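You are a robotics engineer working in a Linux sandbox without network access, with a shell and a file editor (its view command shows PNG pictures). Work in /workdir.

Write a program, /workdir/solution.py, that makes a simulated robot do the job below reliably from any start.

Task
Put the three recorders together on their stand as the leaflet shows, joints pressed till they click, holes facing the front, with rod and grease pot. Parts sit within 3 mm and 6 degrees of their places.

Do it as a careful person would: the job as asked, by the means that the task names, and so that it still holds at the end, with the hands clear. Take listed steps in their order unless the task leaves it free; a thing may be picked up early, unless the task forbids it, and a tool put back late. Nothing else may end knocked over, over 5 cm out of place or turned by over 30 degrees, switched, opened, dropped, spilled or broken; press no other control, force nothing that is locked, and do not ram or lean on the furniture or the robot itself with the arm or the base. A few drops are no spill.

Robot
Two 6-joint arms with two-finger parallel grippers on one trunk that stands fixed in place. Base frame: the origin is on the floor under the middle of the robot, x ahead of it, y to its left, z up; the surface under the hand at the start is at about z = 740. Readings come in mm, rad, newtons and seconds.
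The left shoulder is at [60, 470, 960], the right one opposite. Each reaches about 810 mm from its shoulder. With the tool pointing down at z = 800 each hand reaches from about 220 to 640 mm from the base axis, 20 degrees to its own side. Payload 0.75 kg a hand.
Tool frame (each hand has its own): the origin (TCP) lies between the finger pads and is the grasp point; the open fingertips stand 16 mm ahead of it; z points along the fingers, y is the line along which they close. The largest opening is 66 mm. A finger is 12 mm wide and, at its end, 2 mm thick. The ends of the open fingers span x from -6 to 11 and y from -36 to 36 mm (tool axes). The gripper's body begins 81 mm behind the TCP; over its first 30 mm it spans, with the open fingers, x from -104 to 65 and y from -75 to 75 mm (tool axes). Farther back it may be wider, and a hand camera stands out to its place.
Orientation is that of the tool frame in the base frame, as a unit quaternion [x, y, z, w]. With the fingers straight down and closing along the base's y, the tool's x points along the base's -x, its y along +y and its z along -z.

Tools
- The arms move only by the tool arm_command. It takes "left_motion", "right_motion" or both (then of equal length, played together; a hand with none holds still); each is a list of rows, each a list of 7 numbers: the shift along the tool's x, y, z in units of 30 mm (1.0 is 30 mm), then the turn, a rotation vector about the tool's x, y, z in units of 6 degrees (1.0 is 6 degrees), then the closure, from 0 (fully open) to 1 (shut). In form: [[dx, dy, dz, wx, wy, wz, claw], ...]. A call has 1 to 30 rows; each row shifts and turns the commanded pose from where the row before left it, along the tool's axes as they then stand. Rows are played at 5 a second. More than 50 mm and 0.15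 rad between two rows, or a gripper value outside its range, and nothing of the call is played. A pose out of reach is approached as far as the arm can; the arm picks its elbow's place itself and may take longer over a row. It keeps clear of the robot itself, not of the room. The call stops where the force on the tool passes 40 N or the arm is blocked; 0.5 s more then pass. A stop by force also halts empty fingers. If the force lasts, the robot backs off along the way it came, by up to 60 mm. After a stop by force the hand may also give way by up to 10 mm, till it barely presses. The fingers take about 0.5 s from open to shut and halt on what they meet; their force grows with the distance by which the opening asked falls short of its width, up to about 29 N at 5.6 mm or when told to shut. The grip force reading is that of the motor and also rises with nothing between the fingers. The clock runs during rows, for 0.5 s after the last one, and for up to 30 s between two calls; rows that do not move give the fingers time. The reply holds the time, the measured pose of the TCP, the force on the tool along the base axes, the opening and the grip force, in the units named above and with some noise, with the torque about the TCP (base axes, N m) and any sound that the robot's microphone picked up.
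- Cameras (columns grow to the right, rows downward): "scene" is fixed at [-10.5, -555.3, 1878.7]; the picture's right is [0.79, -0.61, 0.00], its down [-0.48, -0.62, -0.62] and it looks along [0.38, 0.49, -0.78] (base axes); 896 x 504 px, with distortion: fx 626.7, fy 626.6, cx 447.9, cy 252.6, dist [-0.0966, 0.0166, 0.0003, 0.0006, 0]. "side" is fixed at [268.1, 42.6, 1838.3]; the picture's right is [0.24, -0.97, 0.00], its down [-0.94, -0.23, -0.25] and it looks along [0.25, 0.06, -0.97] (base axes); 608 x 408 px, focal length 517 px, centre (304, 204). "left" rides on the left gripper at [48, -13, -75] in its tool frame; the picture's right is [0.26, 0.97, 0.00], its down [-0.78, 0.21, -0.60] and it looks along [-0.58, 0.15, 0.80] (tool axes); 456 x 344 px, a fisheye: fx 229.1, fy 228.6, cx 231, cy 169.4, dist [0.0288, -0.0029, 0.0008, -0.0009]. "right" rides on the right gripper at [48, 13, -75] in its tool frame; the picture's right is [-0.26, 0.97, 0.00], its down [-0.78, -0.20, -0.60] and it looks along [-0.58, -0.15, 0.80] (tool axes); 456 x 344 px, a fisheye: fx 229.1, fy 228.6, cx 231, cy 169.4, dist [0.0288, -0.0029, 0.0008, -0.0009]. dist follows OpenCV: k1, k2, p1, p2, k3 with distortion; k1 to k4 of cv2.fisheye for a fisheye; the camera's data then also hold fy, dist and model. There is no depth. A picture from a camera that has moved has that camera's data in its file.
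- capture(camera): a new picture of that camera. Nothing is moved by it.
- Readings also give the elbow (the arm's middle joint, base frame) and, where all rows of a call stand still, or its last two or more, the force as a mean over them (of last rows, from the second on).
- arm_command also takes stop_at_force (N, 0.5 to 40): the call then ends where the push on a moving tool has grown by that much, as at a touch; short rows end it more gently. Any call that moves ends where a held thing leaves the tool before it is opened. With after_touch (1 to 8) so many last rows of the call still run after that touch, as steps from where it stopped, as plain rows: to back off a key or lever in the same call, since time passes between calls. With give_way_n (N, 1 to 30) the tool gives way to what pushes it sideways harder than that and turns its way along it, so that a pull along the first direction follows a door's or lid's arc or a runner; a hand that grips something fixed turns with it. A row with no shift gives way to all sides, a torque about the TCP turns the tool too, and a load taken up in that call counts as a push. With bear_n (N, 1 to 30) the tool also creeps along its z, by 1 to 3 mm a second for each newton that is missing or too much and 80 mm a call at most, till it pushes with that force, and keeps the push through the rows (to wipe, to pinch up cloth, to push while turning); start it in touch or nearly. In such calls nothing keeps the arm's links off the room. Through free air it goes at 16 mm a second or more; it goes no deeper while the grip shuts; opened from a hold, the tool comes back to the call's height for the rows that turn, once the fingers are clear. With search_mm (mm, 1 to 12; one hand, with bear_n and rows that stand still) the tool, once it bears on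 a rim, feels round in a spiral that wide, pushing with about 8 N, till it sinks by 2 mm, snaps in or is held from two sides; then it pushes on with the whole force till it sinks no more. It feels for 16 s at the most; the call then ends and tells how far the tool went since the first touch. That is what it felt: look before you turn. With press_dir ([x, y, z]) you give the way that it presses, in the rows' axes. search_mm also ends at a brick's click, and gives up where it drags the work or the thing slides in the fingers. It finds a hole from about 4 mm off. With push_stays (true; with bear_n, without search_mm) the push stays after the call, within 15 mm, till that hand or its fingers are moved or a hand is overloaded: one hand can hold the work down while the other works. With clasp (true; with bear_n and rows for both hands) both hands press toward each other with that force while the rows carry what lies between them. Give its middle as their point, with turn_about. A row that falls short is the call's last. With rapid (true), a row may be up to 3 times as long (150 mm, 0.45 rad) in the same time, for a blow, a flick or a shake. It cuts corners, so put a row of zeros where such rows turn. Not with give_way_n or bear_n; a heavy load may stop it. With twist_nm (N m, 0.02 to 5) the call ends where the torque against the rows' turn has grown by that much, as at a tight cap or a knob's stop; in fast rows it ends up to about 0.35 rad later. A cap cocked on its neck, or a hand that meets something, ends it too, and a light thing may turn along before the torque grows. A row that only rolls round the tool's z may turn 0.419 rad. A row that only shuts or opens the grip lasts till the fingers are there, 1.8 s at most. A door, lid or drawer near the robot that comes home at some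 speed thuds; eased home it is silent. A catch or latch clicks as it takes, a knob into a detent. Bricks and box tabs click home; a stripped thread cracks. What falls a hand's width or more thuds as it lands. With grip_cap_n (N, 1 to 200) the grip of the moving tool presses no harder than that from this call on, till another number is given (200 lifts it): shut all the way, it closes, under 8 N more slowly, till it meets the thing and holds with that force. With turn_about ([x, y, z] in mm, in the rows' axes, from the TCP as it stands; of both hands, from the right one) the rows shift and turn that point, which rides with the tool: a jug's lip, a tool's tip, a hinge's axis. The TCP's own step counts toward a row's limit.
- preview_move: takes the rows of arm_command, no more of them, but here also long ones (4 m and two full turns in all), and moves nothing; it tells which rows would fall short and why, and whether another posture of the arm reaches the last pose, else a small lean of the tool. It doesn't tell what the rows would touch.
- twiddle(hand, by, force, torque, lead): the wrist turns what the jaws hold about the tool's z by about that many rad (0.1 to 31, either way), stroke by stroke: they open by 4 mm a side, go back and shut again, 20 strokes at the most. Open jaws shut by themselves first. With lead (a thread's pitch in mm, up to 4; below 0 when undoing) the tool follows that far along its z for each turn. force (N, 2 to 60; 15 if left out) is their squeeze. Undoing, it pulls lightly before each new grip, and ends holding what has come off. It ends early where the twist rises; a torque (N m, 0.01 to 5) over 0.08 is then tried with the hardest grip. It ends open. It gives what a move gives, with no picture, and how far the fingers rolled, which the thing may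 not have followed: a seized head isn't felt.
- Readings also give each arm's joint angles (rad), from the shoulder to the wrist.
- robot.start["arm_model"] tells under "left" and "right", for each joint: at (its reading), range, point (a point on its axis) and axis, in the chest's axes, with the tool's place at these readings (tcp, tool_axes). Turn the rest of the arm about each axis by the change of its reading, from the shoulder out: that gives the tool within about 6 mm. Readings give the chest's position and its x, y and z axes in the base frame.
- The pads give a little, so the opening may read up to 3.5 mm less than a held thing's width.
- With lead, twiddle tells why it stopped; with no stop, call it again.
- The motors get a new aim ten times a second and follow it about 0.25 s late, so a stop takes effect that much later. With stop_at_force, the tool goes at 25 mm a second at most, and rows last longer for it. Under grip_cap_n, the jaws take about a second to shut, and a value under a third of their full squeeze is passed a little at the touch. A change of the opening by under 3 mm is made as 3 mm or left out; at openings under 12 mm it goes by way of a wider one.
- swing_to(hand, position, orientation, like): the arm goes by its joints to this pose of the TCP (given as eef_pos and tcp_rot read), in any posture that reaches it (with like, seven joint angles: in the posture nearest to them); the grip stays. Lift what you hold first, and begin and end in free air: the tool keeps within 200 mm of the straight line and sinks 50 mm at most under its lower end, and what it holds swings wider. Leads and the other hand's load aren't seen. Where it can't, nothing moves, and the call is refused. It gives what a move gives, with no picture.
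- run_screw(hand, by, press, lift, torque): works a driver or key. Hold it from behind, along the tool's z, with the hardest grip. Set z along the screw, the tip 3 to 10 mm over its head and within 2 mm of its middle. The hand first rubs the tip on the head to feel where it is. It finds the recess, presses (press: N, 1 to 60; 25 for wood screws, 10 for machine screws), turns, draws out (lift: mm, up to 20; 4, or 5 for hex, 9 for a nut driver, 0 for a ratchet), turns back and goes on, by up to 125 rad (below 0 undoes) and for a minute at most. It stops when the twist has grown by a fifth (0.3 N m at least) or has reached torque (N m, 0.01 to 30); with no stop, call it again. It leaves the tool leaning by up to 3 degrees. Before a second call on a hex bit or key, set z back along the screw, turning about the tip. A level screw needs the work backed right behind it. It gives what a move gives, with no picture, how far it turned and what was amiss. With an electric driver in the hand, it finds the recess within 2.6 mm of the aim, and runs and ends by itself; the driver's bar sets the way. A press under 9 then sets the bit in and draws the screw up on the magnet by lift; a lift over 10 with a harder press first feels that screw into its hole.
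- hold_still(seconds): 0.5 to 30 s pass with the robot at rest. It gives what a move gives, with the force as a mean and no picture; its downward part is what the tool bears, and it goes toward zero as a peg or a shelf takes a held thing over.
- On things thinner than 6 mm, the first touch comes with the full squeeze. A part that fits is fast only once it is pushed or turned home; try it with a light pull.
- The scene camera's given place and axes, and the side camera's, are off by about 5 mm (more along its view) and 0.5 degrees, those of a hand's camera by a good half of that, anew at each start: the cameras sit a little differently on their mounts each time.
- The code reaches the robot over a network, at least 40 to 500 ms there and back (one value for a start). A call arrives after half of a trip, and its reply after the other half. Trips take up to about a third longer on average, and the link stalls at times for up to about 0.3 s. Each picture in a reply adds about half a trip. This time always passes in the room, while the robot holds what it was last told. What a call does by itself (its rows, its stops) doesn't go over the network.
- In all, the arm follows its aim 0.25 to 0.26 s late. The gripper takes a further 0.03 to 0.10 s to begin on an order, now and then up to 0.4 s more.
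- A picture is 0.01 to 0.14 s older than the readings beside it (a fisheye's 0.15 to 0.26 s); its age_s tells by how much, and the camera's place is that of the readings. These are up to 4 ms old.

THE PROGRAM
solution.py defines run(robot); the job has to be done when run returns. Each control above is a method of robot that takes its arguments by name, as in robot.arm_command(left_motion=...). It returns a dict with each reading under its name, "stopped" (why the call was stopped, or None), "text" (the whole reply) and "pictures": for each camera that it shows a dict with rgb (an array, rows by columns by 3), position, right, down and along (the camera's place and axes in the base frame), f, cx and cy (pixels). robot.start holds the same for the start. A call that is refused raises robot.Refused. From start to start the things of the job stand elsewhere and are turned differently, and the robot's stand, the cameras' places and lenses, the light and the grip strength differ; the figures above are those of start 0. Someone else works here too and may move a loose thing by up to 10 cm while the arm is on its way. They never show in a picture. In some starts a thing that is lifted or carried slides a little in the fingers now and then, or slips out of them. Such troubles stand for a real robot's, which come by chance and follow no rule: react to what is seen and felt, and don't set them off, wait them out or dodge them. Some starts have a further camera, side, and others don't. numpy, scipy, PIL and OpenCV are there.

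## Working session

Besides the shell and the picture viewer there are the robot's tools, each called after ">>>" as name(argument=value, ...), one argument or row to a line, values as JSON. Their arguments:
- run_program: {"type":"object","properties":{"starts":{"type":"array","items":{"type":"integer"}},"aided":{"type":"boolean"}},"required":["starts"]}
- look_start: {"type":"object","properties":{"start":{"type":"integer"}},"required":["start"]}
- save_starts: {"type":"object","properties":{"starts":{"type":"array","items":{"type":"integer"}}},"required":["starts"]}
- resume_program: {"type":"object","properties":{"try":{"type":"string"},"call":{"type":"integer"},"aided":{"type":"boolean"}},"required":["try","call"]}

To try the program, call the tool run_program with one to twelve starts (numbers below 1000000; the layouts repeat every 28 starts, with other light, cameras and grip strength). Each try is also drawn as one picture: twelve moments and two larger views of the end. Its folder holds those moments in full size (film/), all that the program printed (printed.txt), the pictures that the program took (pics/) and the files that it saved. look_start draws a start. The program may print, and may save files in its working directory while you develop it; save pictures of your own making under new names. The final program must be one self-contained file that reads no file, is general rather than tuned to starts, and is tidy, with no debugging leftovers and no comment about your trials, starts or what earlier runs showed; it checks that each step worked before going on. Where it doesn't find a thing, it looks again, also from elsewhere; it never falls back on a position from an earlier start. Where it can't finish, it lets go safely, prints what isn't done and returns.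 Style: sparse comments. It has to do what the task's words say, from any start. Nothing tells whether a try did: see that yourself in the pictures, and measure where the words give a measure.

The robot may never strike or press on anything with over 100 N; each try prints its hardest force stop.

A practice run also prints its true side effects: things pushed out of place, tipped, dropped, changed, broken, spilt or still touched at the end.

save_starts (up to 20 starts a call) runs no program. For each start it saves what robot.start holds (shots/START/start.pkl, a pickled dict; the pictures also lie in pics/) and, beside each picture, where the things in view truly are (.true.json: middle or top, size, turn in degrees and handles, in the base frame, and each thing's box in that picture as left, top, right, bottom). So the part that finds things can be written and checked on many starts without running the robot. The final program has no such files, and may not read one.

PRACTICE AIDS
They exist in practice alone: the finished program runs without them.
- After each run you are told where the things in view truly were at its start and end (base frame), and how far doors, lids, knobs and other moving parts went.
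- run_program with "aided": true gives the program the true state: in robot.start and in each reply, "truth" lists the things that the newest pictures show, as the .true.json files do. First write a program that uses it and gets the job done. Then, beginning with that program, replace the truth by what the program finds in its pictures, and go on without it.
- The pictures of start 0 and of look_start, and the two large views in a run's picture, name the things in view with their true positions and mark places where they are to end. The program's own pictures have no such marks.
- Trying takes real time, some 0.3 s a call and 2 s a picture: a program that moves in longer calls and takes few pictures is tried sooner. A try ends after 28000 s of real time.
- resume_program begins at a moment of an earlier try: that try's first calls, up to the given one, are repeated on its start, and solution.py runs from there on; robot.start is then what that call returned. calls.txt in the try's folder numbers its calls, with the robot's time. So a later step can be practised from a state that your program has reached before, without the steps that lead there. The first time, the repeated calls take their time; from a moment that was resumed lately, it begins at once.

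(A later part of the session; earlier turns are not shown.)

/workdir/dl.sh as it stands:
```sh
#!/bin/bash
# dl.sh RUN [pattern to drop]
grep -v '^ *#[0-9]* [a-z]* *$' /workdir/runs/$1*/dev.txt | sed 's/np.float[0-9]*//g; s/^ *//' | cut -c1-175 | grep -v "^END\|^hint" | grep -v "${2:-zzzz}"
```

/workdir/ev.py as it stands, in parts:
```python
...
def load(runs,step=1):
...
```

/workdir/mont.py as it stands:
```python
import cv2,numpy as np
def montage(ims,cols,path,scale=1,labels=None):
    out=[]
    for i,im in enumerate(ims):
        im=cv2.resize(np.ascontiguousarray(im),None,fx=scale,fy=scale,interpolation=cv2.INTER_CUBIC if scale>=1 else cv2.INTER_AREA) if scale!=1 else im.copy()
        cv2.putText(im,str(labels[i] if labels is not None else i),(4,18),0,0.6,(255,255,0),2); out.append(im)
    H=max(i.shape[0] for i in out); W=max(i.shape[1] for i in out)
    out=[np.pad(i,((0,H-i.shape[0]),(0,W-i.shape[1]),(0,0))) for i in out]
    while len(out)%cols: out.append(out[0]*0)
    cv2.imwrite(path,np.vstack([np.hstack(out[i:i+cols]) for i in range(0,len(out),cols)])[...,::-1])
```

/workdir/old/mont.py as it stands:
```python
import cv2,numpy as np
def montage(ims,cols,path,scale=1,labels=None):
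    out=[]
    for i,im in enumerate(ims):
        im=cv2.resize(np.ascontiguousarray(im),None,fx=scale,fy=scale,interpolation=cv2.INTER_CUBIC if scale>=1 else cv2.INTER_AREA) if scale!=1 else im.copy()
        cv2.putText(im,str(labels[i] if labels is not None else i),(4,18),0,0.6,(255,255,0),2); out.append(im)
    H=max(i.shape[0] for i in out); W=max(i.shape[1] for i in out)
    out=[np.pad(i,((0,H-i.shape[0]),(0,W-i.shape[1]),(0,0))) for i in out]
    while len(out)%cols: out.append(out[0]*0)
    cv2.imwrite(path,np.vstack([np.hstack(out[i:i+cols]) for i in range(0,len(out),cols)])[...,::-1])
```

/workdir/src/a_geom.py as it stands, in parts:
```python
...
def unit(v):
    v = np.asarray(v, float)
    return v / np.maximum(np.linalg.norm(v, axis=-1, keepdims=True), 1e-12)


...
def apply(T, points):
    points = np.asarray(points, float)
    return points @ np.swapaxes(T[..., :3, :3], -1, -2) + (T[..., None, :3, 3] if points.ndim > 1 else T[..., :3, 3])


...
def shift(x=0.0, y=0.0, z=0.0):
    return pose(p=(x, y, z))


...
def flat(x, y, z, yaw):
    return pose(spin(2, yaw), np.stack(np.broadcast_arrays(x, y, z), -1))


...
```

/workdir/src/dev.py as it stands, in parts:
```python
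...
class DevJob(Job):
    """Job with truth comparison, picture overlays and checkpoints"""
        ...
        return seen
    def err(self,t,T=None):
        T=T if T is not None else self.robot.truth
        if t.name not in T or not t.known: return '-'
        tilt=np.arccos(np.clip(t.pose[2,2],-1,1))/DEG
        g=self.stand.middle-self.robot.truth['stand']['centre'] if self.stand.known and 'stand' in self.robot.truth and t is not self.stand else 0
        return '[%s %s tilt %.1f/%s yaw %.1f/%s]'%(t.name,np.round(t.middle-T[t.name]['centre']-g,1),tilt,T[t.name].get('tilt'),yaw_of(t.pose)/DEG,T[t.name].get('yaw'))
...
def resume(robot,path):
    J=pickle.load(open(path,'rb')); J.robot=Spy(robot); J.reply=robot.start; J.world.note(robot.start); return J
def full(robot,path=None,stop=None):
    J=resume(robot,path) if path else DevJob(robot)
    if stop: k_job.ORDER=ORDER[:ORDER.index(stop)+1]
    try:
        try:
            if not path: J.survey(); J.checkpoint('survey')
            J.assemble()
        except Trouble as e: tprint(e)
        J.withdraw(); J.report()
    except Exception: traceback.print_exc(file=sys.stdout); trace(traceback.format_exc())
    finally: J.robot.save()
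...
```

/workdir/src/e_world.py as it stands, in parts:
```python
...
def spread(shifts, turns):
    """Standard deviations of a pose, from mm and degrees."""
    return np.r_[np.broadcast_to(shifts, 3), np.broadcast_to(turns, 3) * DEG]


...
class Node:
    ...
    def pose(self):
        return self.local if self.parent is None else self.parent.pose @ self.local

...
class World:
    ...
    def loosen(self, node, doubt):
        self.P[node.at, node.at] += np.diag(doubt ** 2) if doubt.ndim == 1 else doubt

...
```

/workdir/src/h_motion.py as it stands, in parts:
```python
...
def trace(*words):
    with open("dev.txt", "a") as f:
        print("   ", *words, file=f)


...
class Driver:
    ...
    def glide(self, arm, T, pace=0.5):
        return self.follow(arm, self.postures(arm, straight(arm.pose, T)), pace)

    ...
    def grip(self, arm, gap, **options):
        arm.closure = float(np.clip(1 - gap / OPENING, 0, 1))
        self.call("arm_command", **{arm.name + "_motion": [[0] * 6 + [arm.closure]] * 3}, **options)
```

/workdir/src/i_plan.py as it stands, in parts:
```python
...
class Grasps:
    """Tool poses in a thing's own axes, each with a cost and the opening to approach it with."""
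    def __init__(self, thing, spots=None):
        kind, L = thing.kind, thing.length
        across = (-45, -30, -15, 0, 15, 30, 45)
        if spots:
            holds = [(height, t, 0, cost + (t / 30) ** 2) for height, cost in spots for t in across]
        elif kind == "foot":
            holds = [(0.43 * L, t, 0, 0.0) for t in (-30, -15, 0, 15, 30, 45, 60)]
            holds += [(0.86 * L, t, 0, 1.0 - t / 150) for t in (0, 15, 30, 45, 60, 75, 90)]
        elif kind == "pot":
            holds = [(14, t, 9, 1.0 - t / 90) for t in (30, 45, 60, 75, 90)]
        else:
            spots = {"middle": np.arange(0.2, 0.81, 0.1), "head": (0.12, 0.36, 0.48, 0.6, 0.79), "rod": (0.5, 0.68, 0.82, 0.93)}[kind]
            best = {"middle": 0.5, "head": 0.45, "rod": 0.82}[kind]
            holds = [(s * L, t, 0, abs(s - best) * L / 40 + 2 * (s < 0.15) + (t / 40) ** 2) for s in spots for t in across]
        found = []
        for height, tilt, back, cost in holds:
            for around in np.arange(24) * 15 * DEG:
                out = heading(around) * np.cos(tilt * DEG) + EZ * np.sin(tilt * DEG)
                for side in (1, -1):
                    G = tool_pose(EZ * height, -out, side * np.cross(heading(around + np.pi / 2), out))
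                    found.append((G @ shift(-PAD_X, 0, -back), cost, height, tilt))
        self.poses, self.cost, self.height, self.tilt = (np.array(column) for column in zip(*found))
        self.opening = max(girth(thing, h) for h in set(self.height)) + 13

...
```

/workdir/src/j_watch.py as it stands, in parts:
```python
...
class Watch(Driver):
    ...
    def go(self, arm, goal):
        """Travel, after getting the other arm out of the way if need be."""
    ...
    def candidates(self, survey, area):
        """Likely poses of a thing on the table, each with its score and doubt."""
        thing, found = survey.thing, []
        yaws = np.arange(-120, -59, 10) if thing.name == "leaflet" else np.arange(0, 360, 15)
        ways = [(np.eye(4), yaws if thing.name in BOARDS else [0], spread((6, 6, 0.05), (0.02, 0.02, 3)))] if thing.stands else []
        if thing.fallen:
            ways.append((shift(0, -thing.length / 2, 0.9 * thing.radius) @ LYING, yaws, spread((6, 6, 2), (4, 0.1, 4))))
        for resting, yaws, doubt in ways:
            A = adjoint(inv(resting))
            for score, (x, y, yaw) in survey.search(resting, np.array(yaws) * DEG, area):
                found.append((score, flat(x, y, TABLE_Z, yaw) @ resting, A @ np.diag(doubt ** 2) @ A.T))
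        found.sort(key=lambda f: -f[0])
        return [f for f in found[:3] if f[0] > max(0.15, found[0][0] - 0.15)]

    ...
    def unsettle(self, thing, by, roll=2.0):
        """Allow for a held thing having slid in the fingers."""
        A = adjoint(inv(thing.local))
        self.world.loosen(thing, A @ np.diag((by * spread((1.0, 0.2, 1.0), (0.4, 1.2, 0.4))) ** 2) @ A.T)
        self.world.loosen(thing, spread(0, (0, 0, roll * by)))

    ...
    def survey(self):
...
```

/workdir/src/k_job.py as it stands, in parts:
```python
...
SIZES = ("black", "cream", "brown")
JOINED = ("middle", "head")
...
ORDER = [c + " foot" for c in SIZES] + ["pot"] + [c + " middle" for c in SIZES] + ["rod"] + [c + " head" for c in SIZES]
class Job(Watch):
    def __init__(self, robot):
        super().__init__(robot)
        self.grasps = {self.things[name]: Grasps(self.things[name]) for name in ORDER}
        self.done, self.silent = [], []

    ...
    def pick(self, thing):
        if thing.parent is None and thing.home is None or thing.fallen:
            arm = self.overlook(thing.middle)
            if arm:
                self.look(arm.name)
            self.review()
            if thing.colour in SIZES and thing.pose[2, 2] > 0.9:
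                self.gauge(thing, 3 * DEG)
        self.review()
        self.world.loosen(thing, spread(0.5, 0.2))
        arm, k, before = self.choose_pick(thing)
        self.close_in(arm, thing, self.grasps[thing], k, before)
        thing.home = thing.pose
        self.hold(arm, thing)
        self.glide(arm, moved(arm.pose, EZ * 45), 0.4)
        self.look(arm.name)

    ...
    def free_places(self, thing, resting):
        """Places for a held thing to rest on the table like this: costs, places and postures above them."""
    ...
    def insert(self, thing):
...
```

```bash
cd /workdir; cat src/c_solid.py
```

```text
from b_kin import *
from scipy.spatial import ConvexHull

# ---------------------------------------------------------------- solids

COLOURS = {
    "other": (120, 115, 105), "table": (105, 115, 135), "stand": (102, 64, 55), "oak": (168, 120, 72),
    "peg": (150, 103, 62), "brass": (150, 112, 50), "cork": (180, 128, 78), "cream": (205, 195, 160),
    "brown": (82, 58, 52), "black": (60, 56, 54), "red": (185, 72, 62),
    "lid": (65, 95, 150), "pot": (150, 140, 120), "dark": (42, 35, 33), "paper": (205, 192, 165),
    "felt": (76, 48, 48), "beak": (66, 60, 60), "robot": (66, 60, 60),
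}
# Against the light, pale things are in shade and the stand's varnish shines.
BACKLIT = {**COLOURS, "stand": (150, 128, 125), "oak": (101, 72, 43), "peg": (98, 67, 40), "brass": (90, 67, 30), "cork": (117, 83, 51),
           "cream": (133, 127, 104), "red": (130, 50, 43), "lid": (52, 76, 120), "pot": (105, 98, 84)}
PAINT = {name: i for i, name in enumerate(COLOURS)}
TABLE_Z = 740.0
TABLE = ((250, 920), (-520, 740))


def slabs(normals, offsets, o, d):
    """Distance along the rays to a convex solid, inf where they miss."""
    slope = d @ normals.T
    t = -(normals @ o + offsets) / np.where(np.abs(slope) < 1e-9, 1e-9, slope)
    near = np.where(slope < 0, t, -np.inf).max(1)
    far = np.where(slope < 0, np.inf, t).min(1)
    return np.where((near <= far) & (far > 0), np.maximum(near, 0), np.inf)


class Hull:
    """A convex solid of one colour."""

    def __init__(self, corners, colour):
        self.corners = np.array(corners, float)
        self.paint = PAINT[colour]
        hull = ConvexHull(self.corners)
        planes = hull.equations
        self.planes = planes[np.unique(planes.round(4), axis=0, return_index=True)[1]]
        self.edges = [(*self.corners[np.delete(hull.simplices[i], k)], planes[i, :3], planes[j, :3])
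                      for i in range(len(planes)) for k, j in enumerate(hull.neighbors[i])
                      if j > i and planes[i, :3] @ planes[j, :3] < 0.9999]

    def hit(self, o, d):
        return slabs(self.planes[:, :3], self.planes[:, 3], o, d), np.full(len(d), self.paint)

    def distance(self, points):
        return (points @ self.planes[:, :3].T + self.planes[:, 3]).max(-1)

    def outline(self, eye, pitch):
        points, tangents = [np.zeros((0, 3))], [np.zeros((0, 3))]
        for a, b, n1, n2 in self.edges:
            if (n1 @ (eye - a) > 0) != (n2 @ (eye - a) > 0):
                n = int(np.linalg.norm(b - a) / (pitch * np.linalg.norm(eye - (a + b) / 2)) + 0.5)
                points.append(a + np.outer((np.arange(n) + 0.5) / max(n, 1), b - a))
                tangents.append(np.tile(unit(b - a), (n, 1)))
        return np.concatenate(points), np.concatenate(tangents)


def box(xs, ys, zs, colour):
    return Hull([(x, y, z) for x in xs for y in ys for z in zs], colour)


def board(a, b, h, bevel, colour):
    rings = [(bevel, 0), (0, bevel), (0, h - bevel), (bevel, h)]
    return Hull([(x * (a - d), y * (b - d), z) for d, z in rings for x in (-1, 1) for y in (-1, 1)], colour)


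class Lathe:
    """A solid of revolution about z. Rows are (z, radius, colour up to the next row), from the bottom up the outside."""

    def __init__(self, rows, at=(0, 0, 0)):
        self.at = np.array(at, float)
        self.z = np.array([row[0] for row in rows], float) + 1e-3 * np.arange(len(rows))
        self.r = np.array([row[1] for row in rows], float)
        self.paint = np.array([PAINT[row[2]] for row in rows[:-1]])
        self.dz, self.dr = np.diff(self.z), np.diff(self.r)
        self.slope = self.dr / self.dz
        self.low, self.high = np.minimum(self.z[:-1], self.z[1:]), np.maximum(self.z[:-1], self.z[1:])
        r = self.r.max()
        self.bounds = -np.array([r, r, self.z.max(), r, r, -self.z.min()])
        self.corners = self.at + [(x, y, z) for x in (-r, r) for y in (-r, r) for z in (self.z.min(), self.z.max())]

    def radius(self, z):
        first, last = np.argmin(self.z + 1e-2 * (self.r == 0) - 1e-3 * self.r), np.argmax(self.z) + 1
        return np.interp(z, self.z[first:last], self.r[first:last])

    def hit(self, o, d):
        o = o - self.at
        depth = slabs(np.r_[np.eye(3), -np.eye(3)], self.bounds, o, d)
        paint = np.zeros(len(d), int)
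        near = np.flatnonzero(np.isfinite(depth))
        if len(near):
            d = d[near]
            r0 = self.r[:-1] + self.slope * (o[2] - self.z[:-1])
            rise = d[:, 2:] * self.slope
            a = d[:, :1] ** 2 + d[:, 1:2] ** 2 - rise ** 2
            b = d[:, :2] @ o[:2, None] - rise * r0
            square = b * b - a * (o[:2] @ o[:2] - r0 ** 2)
            root = np.sqrt(np.maximum(square, 0))
            t = (-b - np.sign(self.dz) * root) / np.where(a == 0, 1e-12, a)
            z = o[2] + t * d[:, 2:]
            t = np.where((square > 0) & (t > 0) & (z >= self.low) & (z <= self.high), t, np.inf)
            depth[near], paint[near] = t.min(1), self.paint[t.argmin(1)]
        return depth, paint

    def distance(self, points):
        """Distance to the cylinder that encloses the solid."""
        p = points - self.at
        out = np.hypot(p[..., 0], p[..., 1]) + self.bounds[0]
        beyond = np.maximum(p[..., 2] + self.bounds[2], self.bounds[5] - p[..., 2])
        return np.hypot(np.maximum(out, 0), np.maximum(beyond, 0)) + np.minimum(np.maximum(out, beyond), 0)

    def outline(self, eye, pitch):
        eye = eye - self.at
        away, towards = max(np.hypot(eye[0], eye[1]), 1e-6), np.arctan2(eye[1], eye[0])
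        step = pitch * np.hypot(away, eye[2] - self.z.mean())
        offset = -self.dr * (eye[2] - self.z[:-1]) - self.dz * self.r[:-1]
        count = np.ceil(2 * np.pi * self.r[1:-1] / step).astype(int)
        i = np.repeat(np.arange(1, len(self.r) - 1), count)
        a = 2 * np.pi * (np.arange(len(i)) - np.repeat(np.cumsum(count) - count, count)) / count[i - 1]
        below, above = (self.dz[k] * away * np.cos(a) + offset[k] > 0 for k in (i - 1, i))
        keep = (below != above) | (below & (self.paint[i - 1] != self.paint[i]))
        i, a = i[keep], a[keep] + towards
        points = [np.c_[self.r[i] * np.cos(a), self.r[i] * np.sin(a), self.z[i]]]
        tangents = [np.c_[-np.sin(a), np.cos(a), 0 * a]]
        c = -offset / (self.dz * away)
        count = np.where((np.abs(c) < 1) & (self.dz > 0.3), np.hypot(self.dz, self.dr) / step + 0.7, 0).astype(int)
        i = np.repeat(np.arange(len(c)), count)
        u = (np.arange(len(i)) - np.repeat(np.cumsum(count) - count, count) + 0.5) / count[i]
        r, z = self.r[i] + u * self.dr[i], self.z[i] + u * self.dz[i]
        for side in (1, -1):
            a = towards + side * np.arccos(c[i])
            points.append(np.c_[r * np.cos(a), r * np.sin(a), z])
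            tangents.append(unit(np.c_[self.dr[i] * np.cos(a), self.dr[i] * np.sin(a), self.dz[i]]))
        return np.concatenate(points) + self.at, np.concatenate(tangents)


def cast(scene, eye, rays):
    """Depth, paint and index in scene of what each ray meets. scene lists (solids, pose)."""
    depth = np.where(rays[:, 2] < -0.02, (TABLE_Z - eye[2]) / np.minimum(rays[:, 2], -0.02), 1e5)
    x, y = (eye[:2] + depth[:, None] * rays[:, :2]).T
    on_table = (x > TABLE[0][0]) & (x < TABLE[0][1]) & (y > TABLE[1][0]) & (y < TABLE[1][1]) & (depth < 1e5)
    paint = np.where(on_table, PAINT["table"], PAINT["other"])
    owner = np.full(len(rays), -1)
    for k, (solids, T) in enumerate(scene):
        o, d = (eye - T[:3, 3]) @ T[:3, :3], rays @ T[:3, :3]
        for solid in solids:
            centre = solid.corners.mean(0)
            along = d @ (centre - o)
            reach = ((solid.corners - centre) ** 2).sum(1).max()
            near = np.flatnonzero((centre - o) @ (centre - o) - np.maximum(along, 0) ** 2 < reach)
            if len(near):
                t, colour = solid.hit(o, d[near])
                first = t < depth[near]
                near = near[first]
                depth[near], paint[near], owner[near] = t[first], colour[first], k
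    return depth, paint, owner


# ---------------------------------------------------------------- pictures and edges

GAMMA = 1.8
OPPONENT = np.array([[1 / 3, 1 / 3, 1 / 3], [1.3, 0, -1.3], [-1.3, 2.6, -1.3]], np.float32)
PALETTES = np.array([list(COLOURS.values()), list(BACKLIT.values())], np.float32)
PALETTE = PALETTES[0]
ACROSS = np.arange(-3.5, 4)


def tones(rgb):
    """Brightness and two colour axes, in which shading matters little."""
    return np.log(np.asarray(rgb, np.float32) + 20) @ OPPONENT.T


def sample(image, pixels):
    pixels = np.asarray(pixels, np.float32)
    grid = pixels.reshape(len(pixels), -1, 2)
    found = cv2.remap(image, grid[..., 0], grid[..., 1], cv2.INTER_LINEAR, borderMode=cv2.BORDER_REPLICATE)
    return found.reshape(pixels.shape[:-1] + image.shape[2:])


class View:
    """One picture, prepared for fitting."""

    def __init__(self, camera, picture):
        self.camera = camera
        self.rgb = np.asarray(picture["rgb"], np.float32)
        self.lens = Lens(picture)
        self.read = picture_pose(picture)

    def project(self, C, points):
        return self.lens.project((points - C[:3, 3]) @ C[:3, :3])

    def rays(self, C, pixels):
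        return self.lens.rays(pixels) @ C[:3, :3].T

    def inside(self, pixels, margin=5):
        ok = np.all((pixels > margin) & (pixels < self.lens.size - 1 - margin), -1)
        if self.lens.fisheye:
            ok &= np.linalg.norm(pixels - self.lens.c, axis=-1) < 0.52 * self.lens.size[0] - margin
        return ok


def match_edge(profile, colours):
    """For each step along profiles across edges: the fraction of a pixel to a peak, and its likeness to the change of colours."""
    light = colours ** GAMMA
    level = light[:, 2:6].mean(1, keepdims=True) + 20 ** GAMMA
    blur = np.exp(-(np.arange(-4, 5)[:, None] - np.arange(-3, 4)) ** 2 / 1.6 - np.arange(-3, 4) ** 2 / 12)

    def correlate(seen, wanted):
        windows = np.lib.stride_tricks.sliding_window_view(np.diff(seen, axis=1), 9, axis=1)
        template = blur @ np.diff(wanted, axis=1)
        return np.einsum("nsck,nkc->ns", windows, template), windows, np.sqrt((template ** 2).sum((1, 2)))[:, None]

    strength = correlate(profile ** GAMMA / level @ OPPONENT.T, light / level @ OPPONENT.T)[0]
    likeness, windows, size = correlate(tones(profile), tones(colours))
    energy = np.einsum("nsck,k->ns", windows ** 2, np.array([0.2, 0.5, 0.8, 1, 1, 1, 0.8, 0.5, 0.2]))
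    likeness *= (size > 0.2) / np.maximum(size, 0.2) / np.sqrt(energy + (0.03 + 0.06 * size) ** 2)
    a, b, c = strength[:, :-2], strength[:, 1:-1], strength[:, 2:]
    fraction = 0.5 * (a - c) / np.minimum(a - 2 * b + c, -1e-9)
    return np.where((b > a) & (b >= c) & (b > 0), [fraction, np.clip((likeness[:, 1:-1] - 0.45) / 0.35, 0, 1)], 0)


class Edges:
    """Points on the visible outlines of a scene, each with the paints expected across it."""

    def __init__(self, view, C, scene, wanted, spacing=5.0):
        eye = C[:3, 3]
        parts = [(np.zeros((0, 3)), np.zeros((0, 3)), np.zeros(0, int))]
        for k in wanted:
            solids, T = scene[k]
            for solid in solids:
                p, t = solid.outline((eye - T[:3, 3]) @ T[:3, :3], spacing / view.lens.f[0])
                parts.append((apply(T, p), t @ T[:3, :3].T, np.full(len(p), k)))
        points, tangents, owner = (np.concatenate(c) for c in zip(*parts))
        pixels = view.project(C, points)
        keep = view.inside(pixels) & ((points - eye) @ C[:3, 2] > 10)
        points, tangents, owner, pixels = points[keep], tangents[keep], owner[keep], pixels[keep]
        along = unit(view.project(C, points + 0.1 * tangents) - pixels)
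        normals = np.c_[-along[:, 1], along[:, 0]]
        ray = unit(points - eye)
        side = view.rays(C, pixels + normals) - ray
        rays = unit(ray[:, None] + np.r_[ACROSS, 0][:, None] * side[:, None]).reshape(-1, 3)
        depth, paint, met = (a.reshape(-1, len(ACROSS) + 1) for a in cast(scene, eye, rays))
        far = np.linalg.norm(points - eye, axis=1)
        keep = (met[:, 3:5] == owner[:, None]).any(1) & (depth[:, -1] > far - 0.7)
        depth, paint, met = depth[:, :-1], paint[:, :-1], met[:, :-1]
        contrast = np.linalg.norm(tones(PALETTE[paint[:, 3]]) - tones(PALETTE[paint[:, 4]]), axis=1)
        keep &= (contrast > 0.2) & (paint < PAINT["felt"]).all(1)
        keep &= ((met == owner[:, None]) | (depth > far[:, None] * 0.9 - 5)).all(1)
        self.points, self.pixels, self.normals = points[keep], pixels[keep], normals[keep]
        self.owner, self.paint = owner[keep], paint[keep]
        self.outward = ((met[:, 3] == owner) * 1.0 - (met[:, 4] == owner))[keep]

    def __len__(self):
        return len(self.points)

    def peaks(self, view, reach):
        """Shifts of the edges found along the normals, and how like the expected edge each is."""
        along = self.normals[:, ::-1] * (1, -1)
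        line = self.pixels[:, None] + np.arange(-reach - 5.5, reach + 6)[:, None] * self.normals[:, None]
        profile = sum(sample(view.rgb, line + k * along[:, None]) for k in (-1.2, 0, 1.2)) / 3
        beyond = sample(view.rgb, self.pixels[:, None] + 4.5 * np.sign(ACROSS)[:, None] * self.normals[:, None])
        unmodelled = (self.paint == PAINT["other"])[..., None]
        lit, backlit = (match_edge(profile, np.where(unmodelled, beyond, palette[self.paint])) for palette in PALETTES)
        fraction, likeness = np.where(backlit[1] > lit[1], backlit, lit)
        return np.arange(-reach, reach + 1) + fraction, likeness

    def motion(self, view, C):
        """Pixel motion of each point per unit of its own motion in the room (n x 2 x 3)."""
        return np.stack([(view.project(C, self.points + 0.05 * e) - self.pixels) / 0.05 for e in np.eye(3)], -1)
```

```bash
cd /workdir; python3 - <<'E'
def rep(a,b,n=1):
    global s
    assert s.count(a)>=1,a
    assert n==0 or s.count(a)==n,(a,s.count(a))
    s=s.replace(a,b)
p='src/i_plan.py'; s=open(p).read()
rep('''        found = []
        for height, tilt, back, cost in holds:
            for around in np.arange(24) * 15 * DEG:''','''        found, first = [], 0.0
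        if thing.fallen and abs(thing.pose[2, 2]) < 0.7:
            first = np.arctan2(thing.pose[2, 1], thing.pose[2, 0])
            holds += [(height, 0, back, cost + back / 4) for height, t, _, cost in holds if t == 30 for back in (7, 11.5)]
        for height, tilt, back, cost in holds:
            for around in first + np.arange(24) * 15 * DEG:''')
open(p,'w').write(s)
p='src/k_job.py'; s=open(p).read()
rep('''        self.world.loosen(thing, spread(0.5, 0.2))
''','''        self.world.loosen(thing, spread(0.5, 0.2))
        self.grasps[thing] = Grasps(thing)
''')
rep('''        self.grasps = {self.things[name]: Grasps(self.things[name]) for name in ORDER}
        self.done, self.silent = [], []''','''        self.grasps, self.done, self.silent = {}, [], []''')
open(p,'w').write(s)
p='src/j_watch.py'; s=open(p).read()
rep('''spread((6, 6, 2), (4, 0.1, 4))))''','''spread((6, 6, 2), (8, 0.1, 5))))''')
rep('''                found.append((score, flat(x, y, TABLE_Z, yaw) @ resting, A @ np.diag(doubt ** 2) @ A.T))''',
'''                T = flat(x, y, TABLE_Z, yaw) @ resting
                raised = np.r_[unit(apply(inv(T), survey.eye) - thing.centre), 0, 0, 0] * 15 * thing.fallen
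                found.append((score, T, A @ np.diag(doubt ** 2) @ A.T + np.outer(raised, raised)))''')
open(p,'w').write(s)
p='src/dev.py'; s=open(p).read()
rep('''    def err(self''','''    drops={}; shows=(); weak=()
    def pick(self,thing):
        super().pick(thing)
        how=self.drops.pop(thing.name,None); arm=thing.parent
        if how:
            if how=='carry':
                goal=self.free_places(thing,shift(z=90)@pose(thing.pose[:3,:3]))
                k=np.argmin(goal[0]+np.linalg.norm(goal[1][:,:3,3]-thing.pose[:3,3],axis=1)/50); self.go(arm,goal[2][k])
            trace('DROP',thing.name,np.round(thing.middle)); self.grip(arm,min(arm.gap+14,66)); self.glide(arm,arm.pose@shift(z=-30)); self.grip(arm,0)
    def gauge(self,thing,within):
        if thing.name in self.shows and thing.parent in self.arms.values():
            self.shows=[n for n in self.shows if n!=thing.name]; self.unsettle(thing,1); return True
        return super().gauge(thing,within)
    def press(self,arm,T,give,rim=np.inf):
        weak=arm.load is not None and arm.load.name in self.weak
        k_job.FIRM=12.1 if weak else 33.0
        try: return super().press(arm,T,give,rim)
        finally: k_job.FIRM=33.0
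    def err(self''')
rep('''def full(robot,path=None,stop=None):
    J=resume(robot,path) if path else DevJob(robot)
''','''import os
def start_number(): return int(os.getcwd().split('start')[-1])
def full(robot,path=None,stop=None,**tests):
    J=resume(robot,path) if path else DevJob(robot); vars(J).update(tests)
''')
open(p,'w').write(s)
E
cat > solution.py <<'E'
import sys; sys.path.insert(0,'/workdir/src')
from dev import *
J=[c+' '+k for c in SIZES for k in JOINED]
def run(robot):
    n=start_number()
    full(robot,**{4:dict(shows=J,weak=J),3:dict(drops={'black foot':'lift','cream middle':'carry','rod':'carry','black head':'lift','brown head':'carry'})}.get(n,{}))
E
cd src; python3 -c "import dev"
```

```text
(no output)
```

>>> run_program(
  starts=[4,3],
  aided=true,
)

```text
start 4: the program ran to its end; ended at 1113 s after 695 calls; force stops 0; side effects: none; picture: runs/019_start4/film.png
truly, at the start (base frame, mm): recorder stand middle [538.0, 221.0, 783.0], turned 14.0 degrees; brown foot joint middle [434.0, -240.0, 792.0], turned -77.0 degrees; cream foot joint middle [402.0, 479.0, 776.0], turned -149.0 degrees; black foot joint middle [601.0, -223.0, 767.0], turned 65.0 degrees; cleaning rod middle [490.0, -99.0, 772.0], turned -120.0 degrees; cork grease pot middle [531.0, 670.0, 750.0], turned -34.0 degrees; brown middle joint middle [546.0, -4.0, 772.0], turned -120.0 degrees; brown head joint middle [569.0, 516.0, 772.0], turned -71.0 degrees; cream middle joint middle [517.0, -52.0, 772.0], turned -120.0 degrees; cream head joint middle [613.0, 388.0, 772.0], turned -71.0 degrees; black middle joint middle [573.0, 44.0, 772.0], turned -120.0 degrees; black head joint middle [592.0, 450.0, 772.0], turned -71.0 degrees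; short felted rest middle [591.0, 452.0, 755.0], turned -71.0 degrees; black key middle [471.0, -952.0, 754.0], turned -90.0 degrees; recorder leaflet middle [811.0, 247.0, 873.0], turned -91.0 degrees; long felted rest middle [536.0, -26.0, 756.0], turned -120.0 degrees
truly, at the end (base frame, mm): recorder stand middle [538.0, 222.0, 783.0], turned 13.0 degrees; brown foot joint middle [452.0, 201.0, 816.0], turned 11.0 degrees; cream foot joint middle [522.0, 218.0, 800.0], turned 13.0 degrees; black foot joint middle [582.0, 233.0, 791.0], turned 14.0 degrees; cleaning rod middle [490.0, -99.0, 772.0], turned -120.0 degrees; cork grease pot middle [545.0, 675.0, 750.0], turned -33.0 degrees; brown middle joint middle [546.0, -4.0, 772.0], turned -120.0 degrees; brown head joint middle [569.0, 516.0, 772.0], turned -71.0 degrees; cream middle joint middle [517.0, -52.0, 772.0], turned -120.0 degrees; cream head joint middle [613.0, 388.0, 772.0], turned -71.0 degrees; black middle joint middle [573.0, 44.0, 772.0], turned -120.0 degrees; black head joint middle [592.0, 450.0, 772.0], turned -71.0 degrees
gave up on the pot
Not in place: pot, black middle, cream middle, brown middle, rod, black head, cream head, brown head

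start 3: the program ran to its end; ended at 1437 s after 894 calls; force stops 0; side effects: none; picture: runs/019_start3/film.png
truly, at the start (base frame, mm): recorder stand middle [477.0, 102.0, 783.0], turned -116.0 degrees; brown foot joint middle [501.0, -371.0, 792.0], turned -87.0 degrees; cream foot joint middle [356.0, 385.0, 776.0], turned -1.0 degrees; black foot joint middle [625.0, -338.0, 767.0], turned -104.0 degrees; cleaning rod middle [564.0, -248.0, 772.0], turned -93.0 degrees; cork grease pot middle [686.0, 479.0, 750.0], turned 11.0 degrees; brown middle joint middle [570.0, -139.0, 772.0], turned -93.0 degrees; brown head joint middle [555.0, 425.0, 772.0], turned -90.0 degrees; cream middle joint middle [566.0, -194.0, 772.0], turned -93.0 degrees; cream head joint middle [555.0, 290.0, 772.0], turned -90.0 degrees; black middle joint middle [572.0, -84.0, 772.0], turned -93.0 degrees; black head joint middle [555.0, 355.0, 772.0], turned -90.0 degrees; long felted rest middle [571.0, -163.0, 756.0], turned -93.0 degrees; short felted rest middle [555.0, 357.0, 755.0], turned -90.0 degrees
truly, at the end (base frame, mm): recorder stand middle [477.0, 102.0, 783.0], turned -116.0 degrees; brown foot joint middle [515.0, 180.0, 816.0], turned -116.0 degrees; cream foot joint middle [483.0, 116.0, 800.0], turned -118.0 degrees; black foot joint middle [456.0, 60.0, 791.0], turned -117.0 degrees; cleaning rod middle [459.0, 0.0, 876.0], turned -102.0 degrees; cork grease pot middle [412.0, 24.0, 774.0], turned 17.0 degrees; brown middle joint middle [515.0, 180.0, 966.0], turned -116.0 degrees; brown head joint middle [515.0, 180.0, 1148.0], turned -121.0 degrees; cream middle joint middle [483.0, 116.0, 904.0], turned -116.0 degrees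; cream head joint middle [483.0, 116.0, 1029.0], turned -117.0 degrees; black middle joint middle [456.0, 61.0, 869.0], turned -116.0 degrees; black head joint middle [456.0, 60.0, 964.0], turned -114.0 degrees
the black foot slipped out of the right hand
the cream middle slipped out of the right hand
the fingers missed the cream middle
the cream middle is not where it was
the rod slipped out of the right hand
swing_to was refused: it found no way there; nothing moved
the black head slipped out of the left hand
the brown head slipped out of the left hand
the brown head faces another way
All three recorders, the rod and the pot are in place.
```

```bash
cd /workdir; ./dl.sh 019_start4 | awk '/checkpoint brown foot/{f=1} f' | head -90
```

```text
== checkpoint brown foot call 399 clock 782.5 cpu 72 [stand [12.1 -6.7 -0. ] tilt 0.1/0 yaw 13.1/13.0] [brown foot [0.4 0.9 0.5] tilt 0.2/0 yaw 11.3/11.0]
ways l inf l 7.5 r inf r inf
took pot left h 14 tilt 90 off 0.7 gap 28.6 of 29.8
#414 left pot:57/0.8 [pot [ 4.8 -0.2 -0.2] tilt 0.6/0 yaw -0.0/-34.0]
relay pot direct inf over inf
regrasp pot direct inf over inf
#416 left pot:57/0.8 [pot [ 4.8  0.1 -0.3] tilt 0.7/0 yaw -0.0/-34.0]
ways l inf l 7.5 r inf r inf
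took pot left h 14 tilt 90 off 4.0 gap 28.6 of 29.8
#440 left pot:63/0.7 [pot [4.3 0.7 0.1] tilt 1.0/1 yaw -0.2/-35.0]
relay pot direct inf over inf
regrasp pot direct inf over inf
#442 left pot:63/0.9 [pot [4.7 0.2 0.4] tilt 0.2/1 yaw 0.3/-34.0]
ways l inf l 7.4 r inf r inf
took pot left h 14 tilt 90 off 0.7 gap 28.6 of 29.8
#463 left pot:59/0.7 [pot [ 4.9  0.8 -0.8] tilt 0.4/1 yaw -0.0/-34.0]
relay pot direct inf over inf
regrasp pot direct inf over inf
#465 left pot:58/0.8 [pot [ 4.4  1.  -0. ] tilt 0.5/0 yaw -0.1/-34.0]
ways l inf l 7.5 r inf r inf
took pot left h 14 tilt 90 off 2.7 gap 28.6 of 29.8
#488 left pot:60/0.7 [pot [4.1 0.1 0.4] tilt 1.1/0 yaw 0.0/-34.0]
relay pot direct inf over inf
regrasp pot direct inf over inf
#490 left pot:60/0.8 [pot [4.  0.6 0.4] tilt 0.2/1 yaw -0.1/-34.0]
ways l inf l 7.5 r inf r inf
took pot left h 14 tilt 90 off 1.0 gap 28.6 of 29.8
#513 left pot:58/0.7 [pot [ 5.  -0.   0.3] tilt 0.8/0 yaw -0.1/-34.0]
relay pot direct inf over inf
regrasp pot direct inf over inf
#515 left pot:59/0.8 [pot [4.1 0.3 0.6] tilt 0.8/0 yaw -0.0/-34.0]
ways l inf l 7.6 r inf r inf
took pot left h 14 tilt 90 off 0.4 gap 28.6 of 29.8
#537 left pot:59/0.8 [pot [ 4.4 -0.   0.3] tilt 0.5/0 yaw 0.1/-34.0]
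relay pot direct inf over inf
regrasp pot direct inf over inf
#539 left pot:59/0.9 [pot [4.9 0.6 0.6] tilt 0.5/1 yaw 0.1/-34.0]
ways l inf l 7.6 r inf r inf
took pot left h 14 tilt 90 off 1.1 gap 28.8 of 29.8
#562 left pot:59/0.7 [pot [4.6 0.5 0. ] tilt 0.7/0 yaw -0.1/-34.0]
relay pot direct inf over inf
regrasp pot direct inf over inf
#564 left pot:59/0.8 [pot [4.4 0.3 0.7] tilt 0.2/1 yaw -0.1/-34.0]
ways l inf l 7.5 r inf r inf
took pot left h 14 tilt 90 off 0.6 gap 28.6 of 29.8
#586 left pot:59/0.7 [pot [ 4.   0.2 -0.1] tilt 0.8/0 yaw 0.0/-33.0]
relay pot direct inf over inf
regrasp pot direct inf over inf
#588 left pot:59/0.7 [pot [ 4.  -0.1  0.3] tilt 0.5/0 yaw -0.4/-33.0]
ways l inf l 7.5 r inf r inf
took pot left h 14 tilt 90 off 4.0 gap 28.6 of 29.8
#611 left pot:55/0.9 [pot [ 4.9 -0.1  0.6] tilt 0.7/0 yaw 0.1/-33.0]
relay pot direct inf over inf
regrasp pot direct inf over inf
#613 left pot:56/0.9 [pot [ 3.9 -0.1  0.2] tilt 0.5/0 yaw 0.1/-33.0]
ways l inf l 7.5 r inf r inf
took pot left h 14 tilt 90 off 0.4 gap 28.6 of 29.8
#637 left pot:57/0.8 [pot [5.1 0.2 0.6] tilt 0.8/0 yaw 0.2/-33.0]
relay pot direct inf over inf
regrasp pot direct inf over inf
#639 left pot:57/0.8 [pot [4.7 0.8 0.4] tilt 0.4/0 yaw -0.3/-33.0]
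ways l inf l 7.4 r inf r inf
took pot left h 14 tilt 90 off 0.6 gap 28.6 of 29.8
#660 left pot:59/0.7 [pot [ 4.1 -0.   0.1] tilt 0.9/0 yaw 0.0/-32.0]
relay pot direct inf over inf
regrasp pot direct inf over inf
#662 left pot:59/0.8 [pot [ 4.  -0.2  0.6] tilt 0.8/0 yaw -0.1/-33.0]
ways l inf l 7.4 r inf r inf
took pot left h 14 tilt 90 off 1.1 gap 28.6 of 29.8
#685 left pot:55/0.8 [pot [4.9 0.6 0.1] tilt 0.5/0 yaw 0.3/-32.0]
relay pot direct inf over inf
regrasp pot direct inf over inf
#687 left pot:56/0.8 [pot [4.5 0.8 0.2] tilt 0.7/0 yaw -0.1/-33.0]
!! gave up on the pot
!! Not in place: pot, black middle, cream middle, brown middle, rod, black head, cream head, brown head
```

View /workdir/runs/019_start4/film.png

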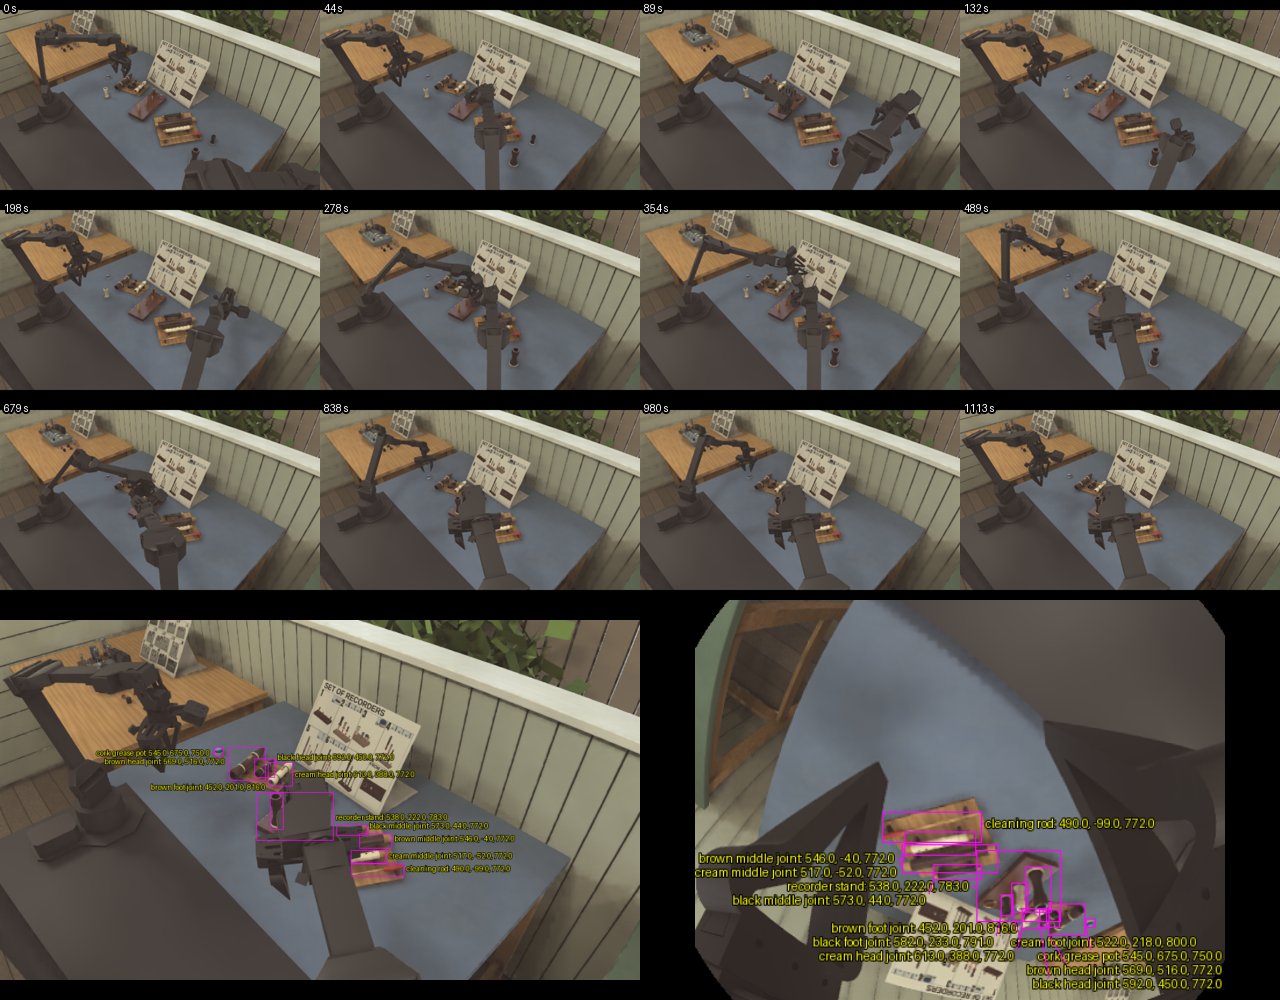

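```bash
cd /workdir; ls shots | tr '\n' ' '; ls shots/4 shots/4/* | head -20; cat off.py | head -60
```

```text
0 1 10 11 12 13 14 15 16 17 18 19 2 20 21 22 23 24 25 26 27 3 4 5 6 7 8 9 shots/4/start.pkl

shots/4:
pics
start.pkl

shots/4/pics:
000_left.json
000_left.png
000_left.true.json
000_right.json
000_right.png
000_right.true.json
000_scene.json
000_scene.png
000_scene.true.json
000_side.json
000_side.png
000_side.true.json
import sys; sys.path.insert(0,'/workdir/src')
from c_solid import *
import pickle
from mont import montage
np.set_printoptions(precision=2,suppress=True,linewidth=170)
def overlay(view,C,scene,scale=2,spacing=2,gain=1.0):
    E=Edges(view,C,scene,range(len(scene)),spacing)
    im=cv2.resize(np.clip(view.rgb*gain,0,255).astype(np.uint8),None,fx=scale,fy=scale,interpolation=cv2.INTER_CUBIC)
    for p in (E.pixels+0.5)*scale-0.5:
        im[int(round(p[1])),int(round(p[0]))]=(0,255,0)
    return im
def fitcam(view,C,scene,wanted,sig=(12,8,5,3,2,1.2,0.8),prior=(15,0.1)):
    C0=C.copy()
    for s in sig:
        E=Edges(view,C,scene,wanted,4)
        if len(E)<10: return C,None
        sh,w=E.peaks(view,int(2.5*s)+2)
        g=np.einsum('ni,nij->nj',E.normals,E.motion(view,C))@C[:3,:3]
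        P=(E.points-C[:3,3])@C[:3,:3]
        J=-np.c_[g,np.cross(P,g)]
        x=np.zeros(6); W=np.diag(1/np.repeat(prior,3)**2); x0=gap_between(C0,C)
        for it in range(4):
            r=sh-(J@x)[:,None]; k=w*np.exp(-0.5*(r/s)**2); tot=k.sum(1)
            m=(k*sh).sum(1)/(tot+1e-9); wt=tot/(tot+0.1)/max(s/2,0.5)**2/4
            H=J.T@(J*wt[:,None])+W
            x=np.linalg.solve(H,J.T@(wt*m)-W@x0)
        C=C@twist(x)
    res=m-J@x; good=tot>0.3
    return C,dict(n=len(E),good=good.mean(),rms=np.sqrt(np.mean(res[good]**2)) if good.any() else 9,cov=np.linalg.inv(H),E=E,res=res,ok=good)
def rectify(view,C,T,xs,ys,res=4,axes=(0,1),at=0):
    u=np.arange(xs[0],xs[1],1/res); v=np.arange(ys[1],ys[0],-1/res)
    P=np.full((len(v),len(u),3),float(at)); P[...,axes[0]]=u[None]; P[...,axes[1]]=v[:,None]
    px=view.project(C,apply(T,P)).astype(np.float32)
    im=cv2.remap(view.rgb,px[...,0],px[...,1],cv2.INTER_CUBIC)
    return im
def grid(im,xs,ys,res,step=10):
    im=im.copy()
    for x in np.arange(np.ceil(xs[0]/step)*step,xs[1],step):
        i=int((x-xs[0])*res); im[::6,i]=(0,255,0); cv2.putText(im,'%d'%x,(i-8,im.shape[0]-3),0,0.35,(255,255,255),1)
    for y in np.arange(np.ceil(ys[0]/step)*step,ys[1],step):
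        i=min(int((ys[1]-y)*res),im.shape[0]-1); im[i,::6]=(0,255,0); cv2.putText(im,'%d'%y,(2,i+4),0,0.35,(255,255,255),1)
    return im
```

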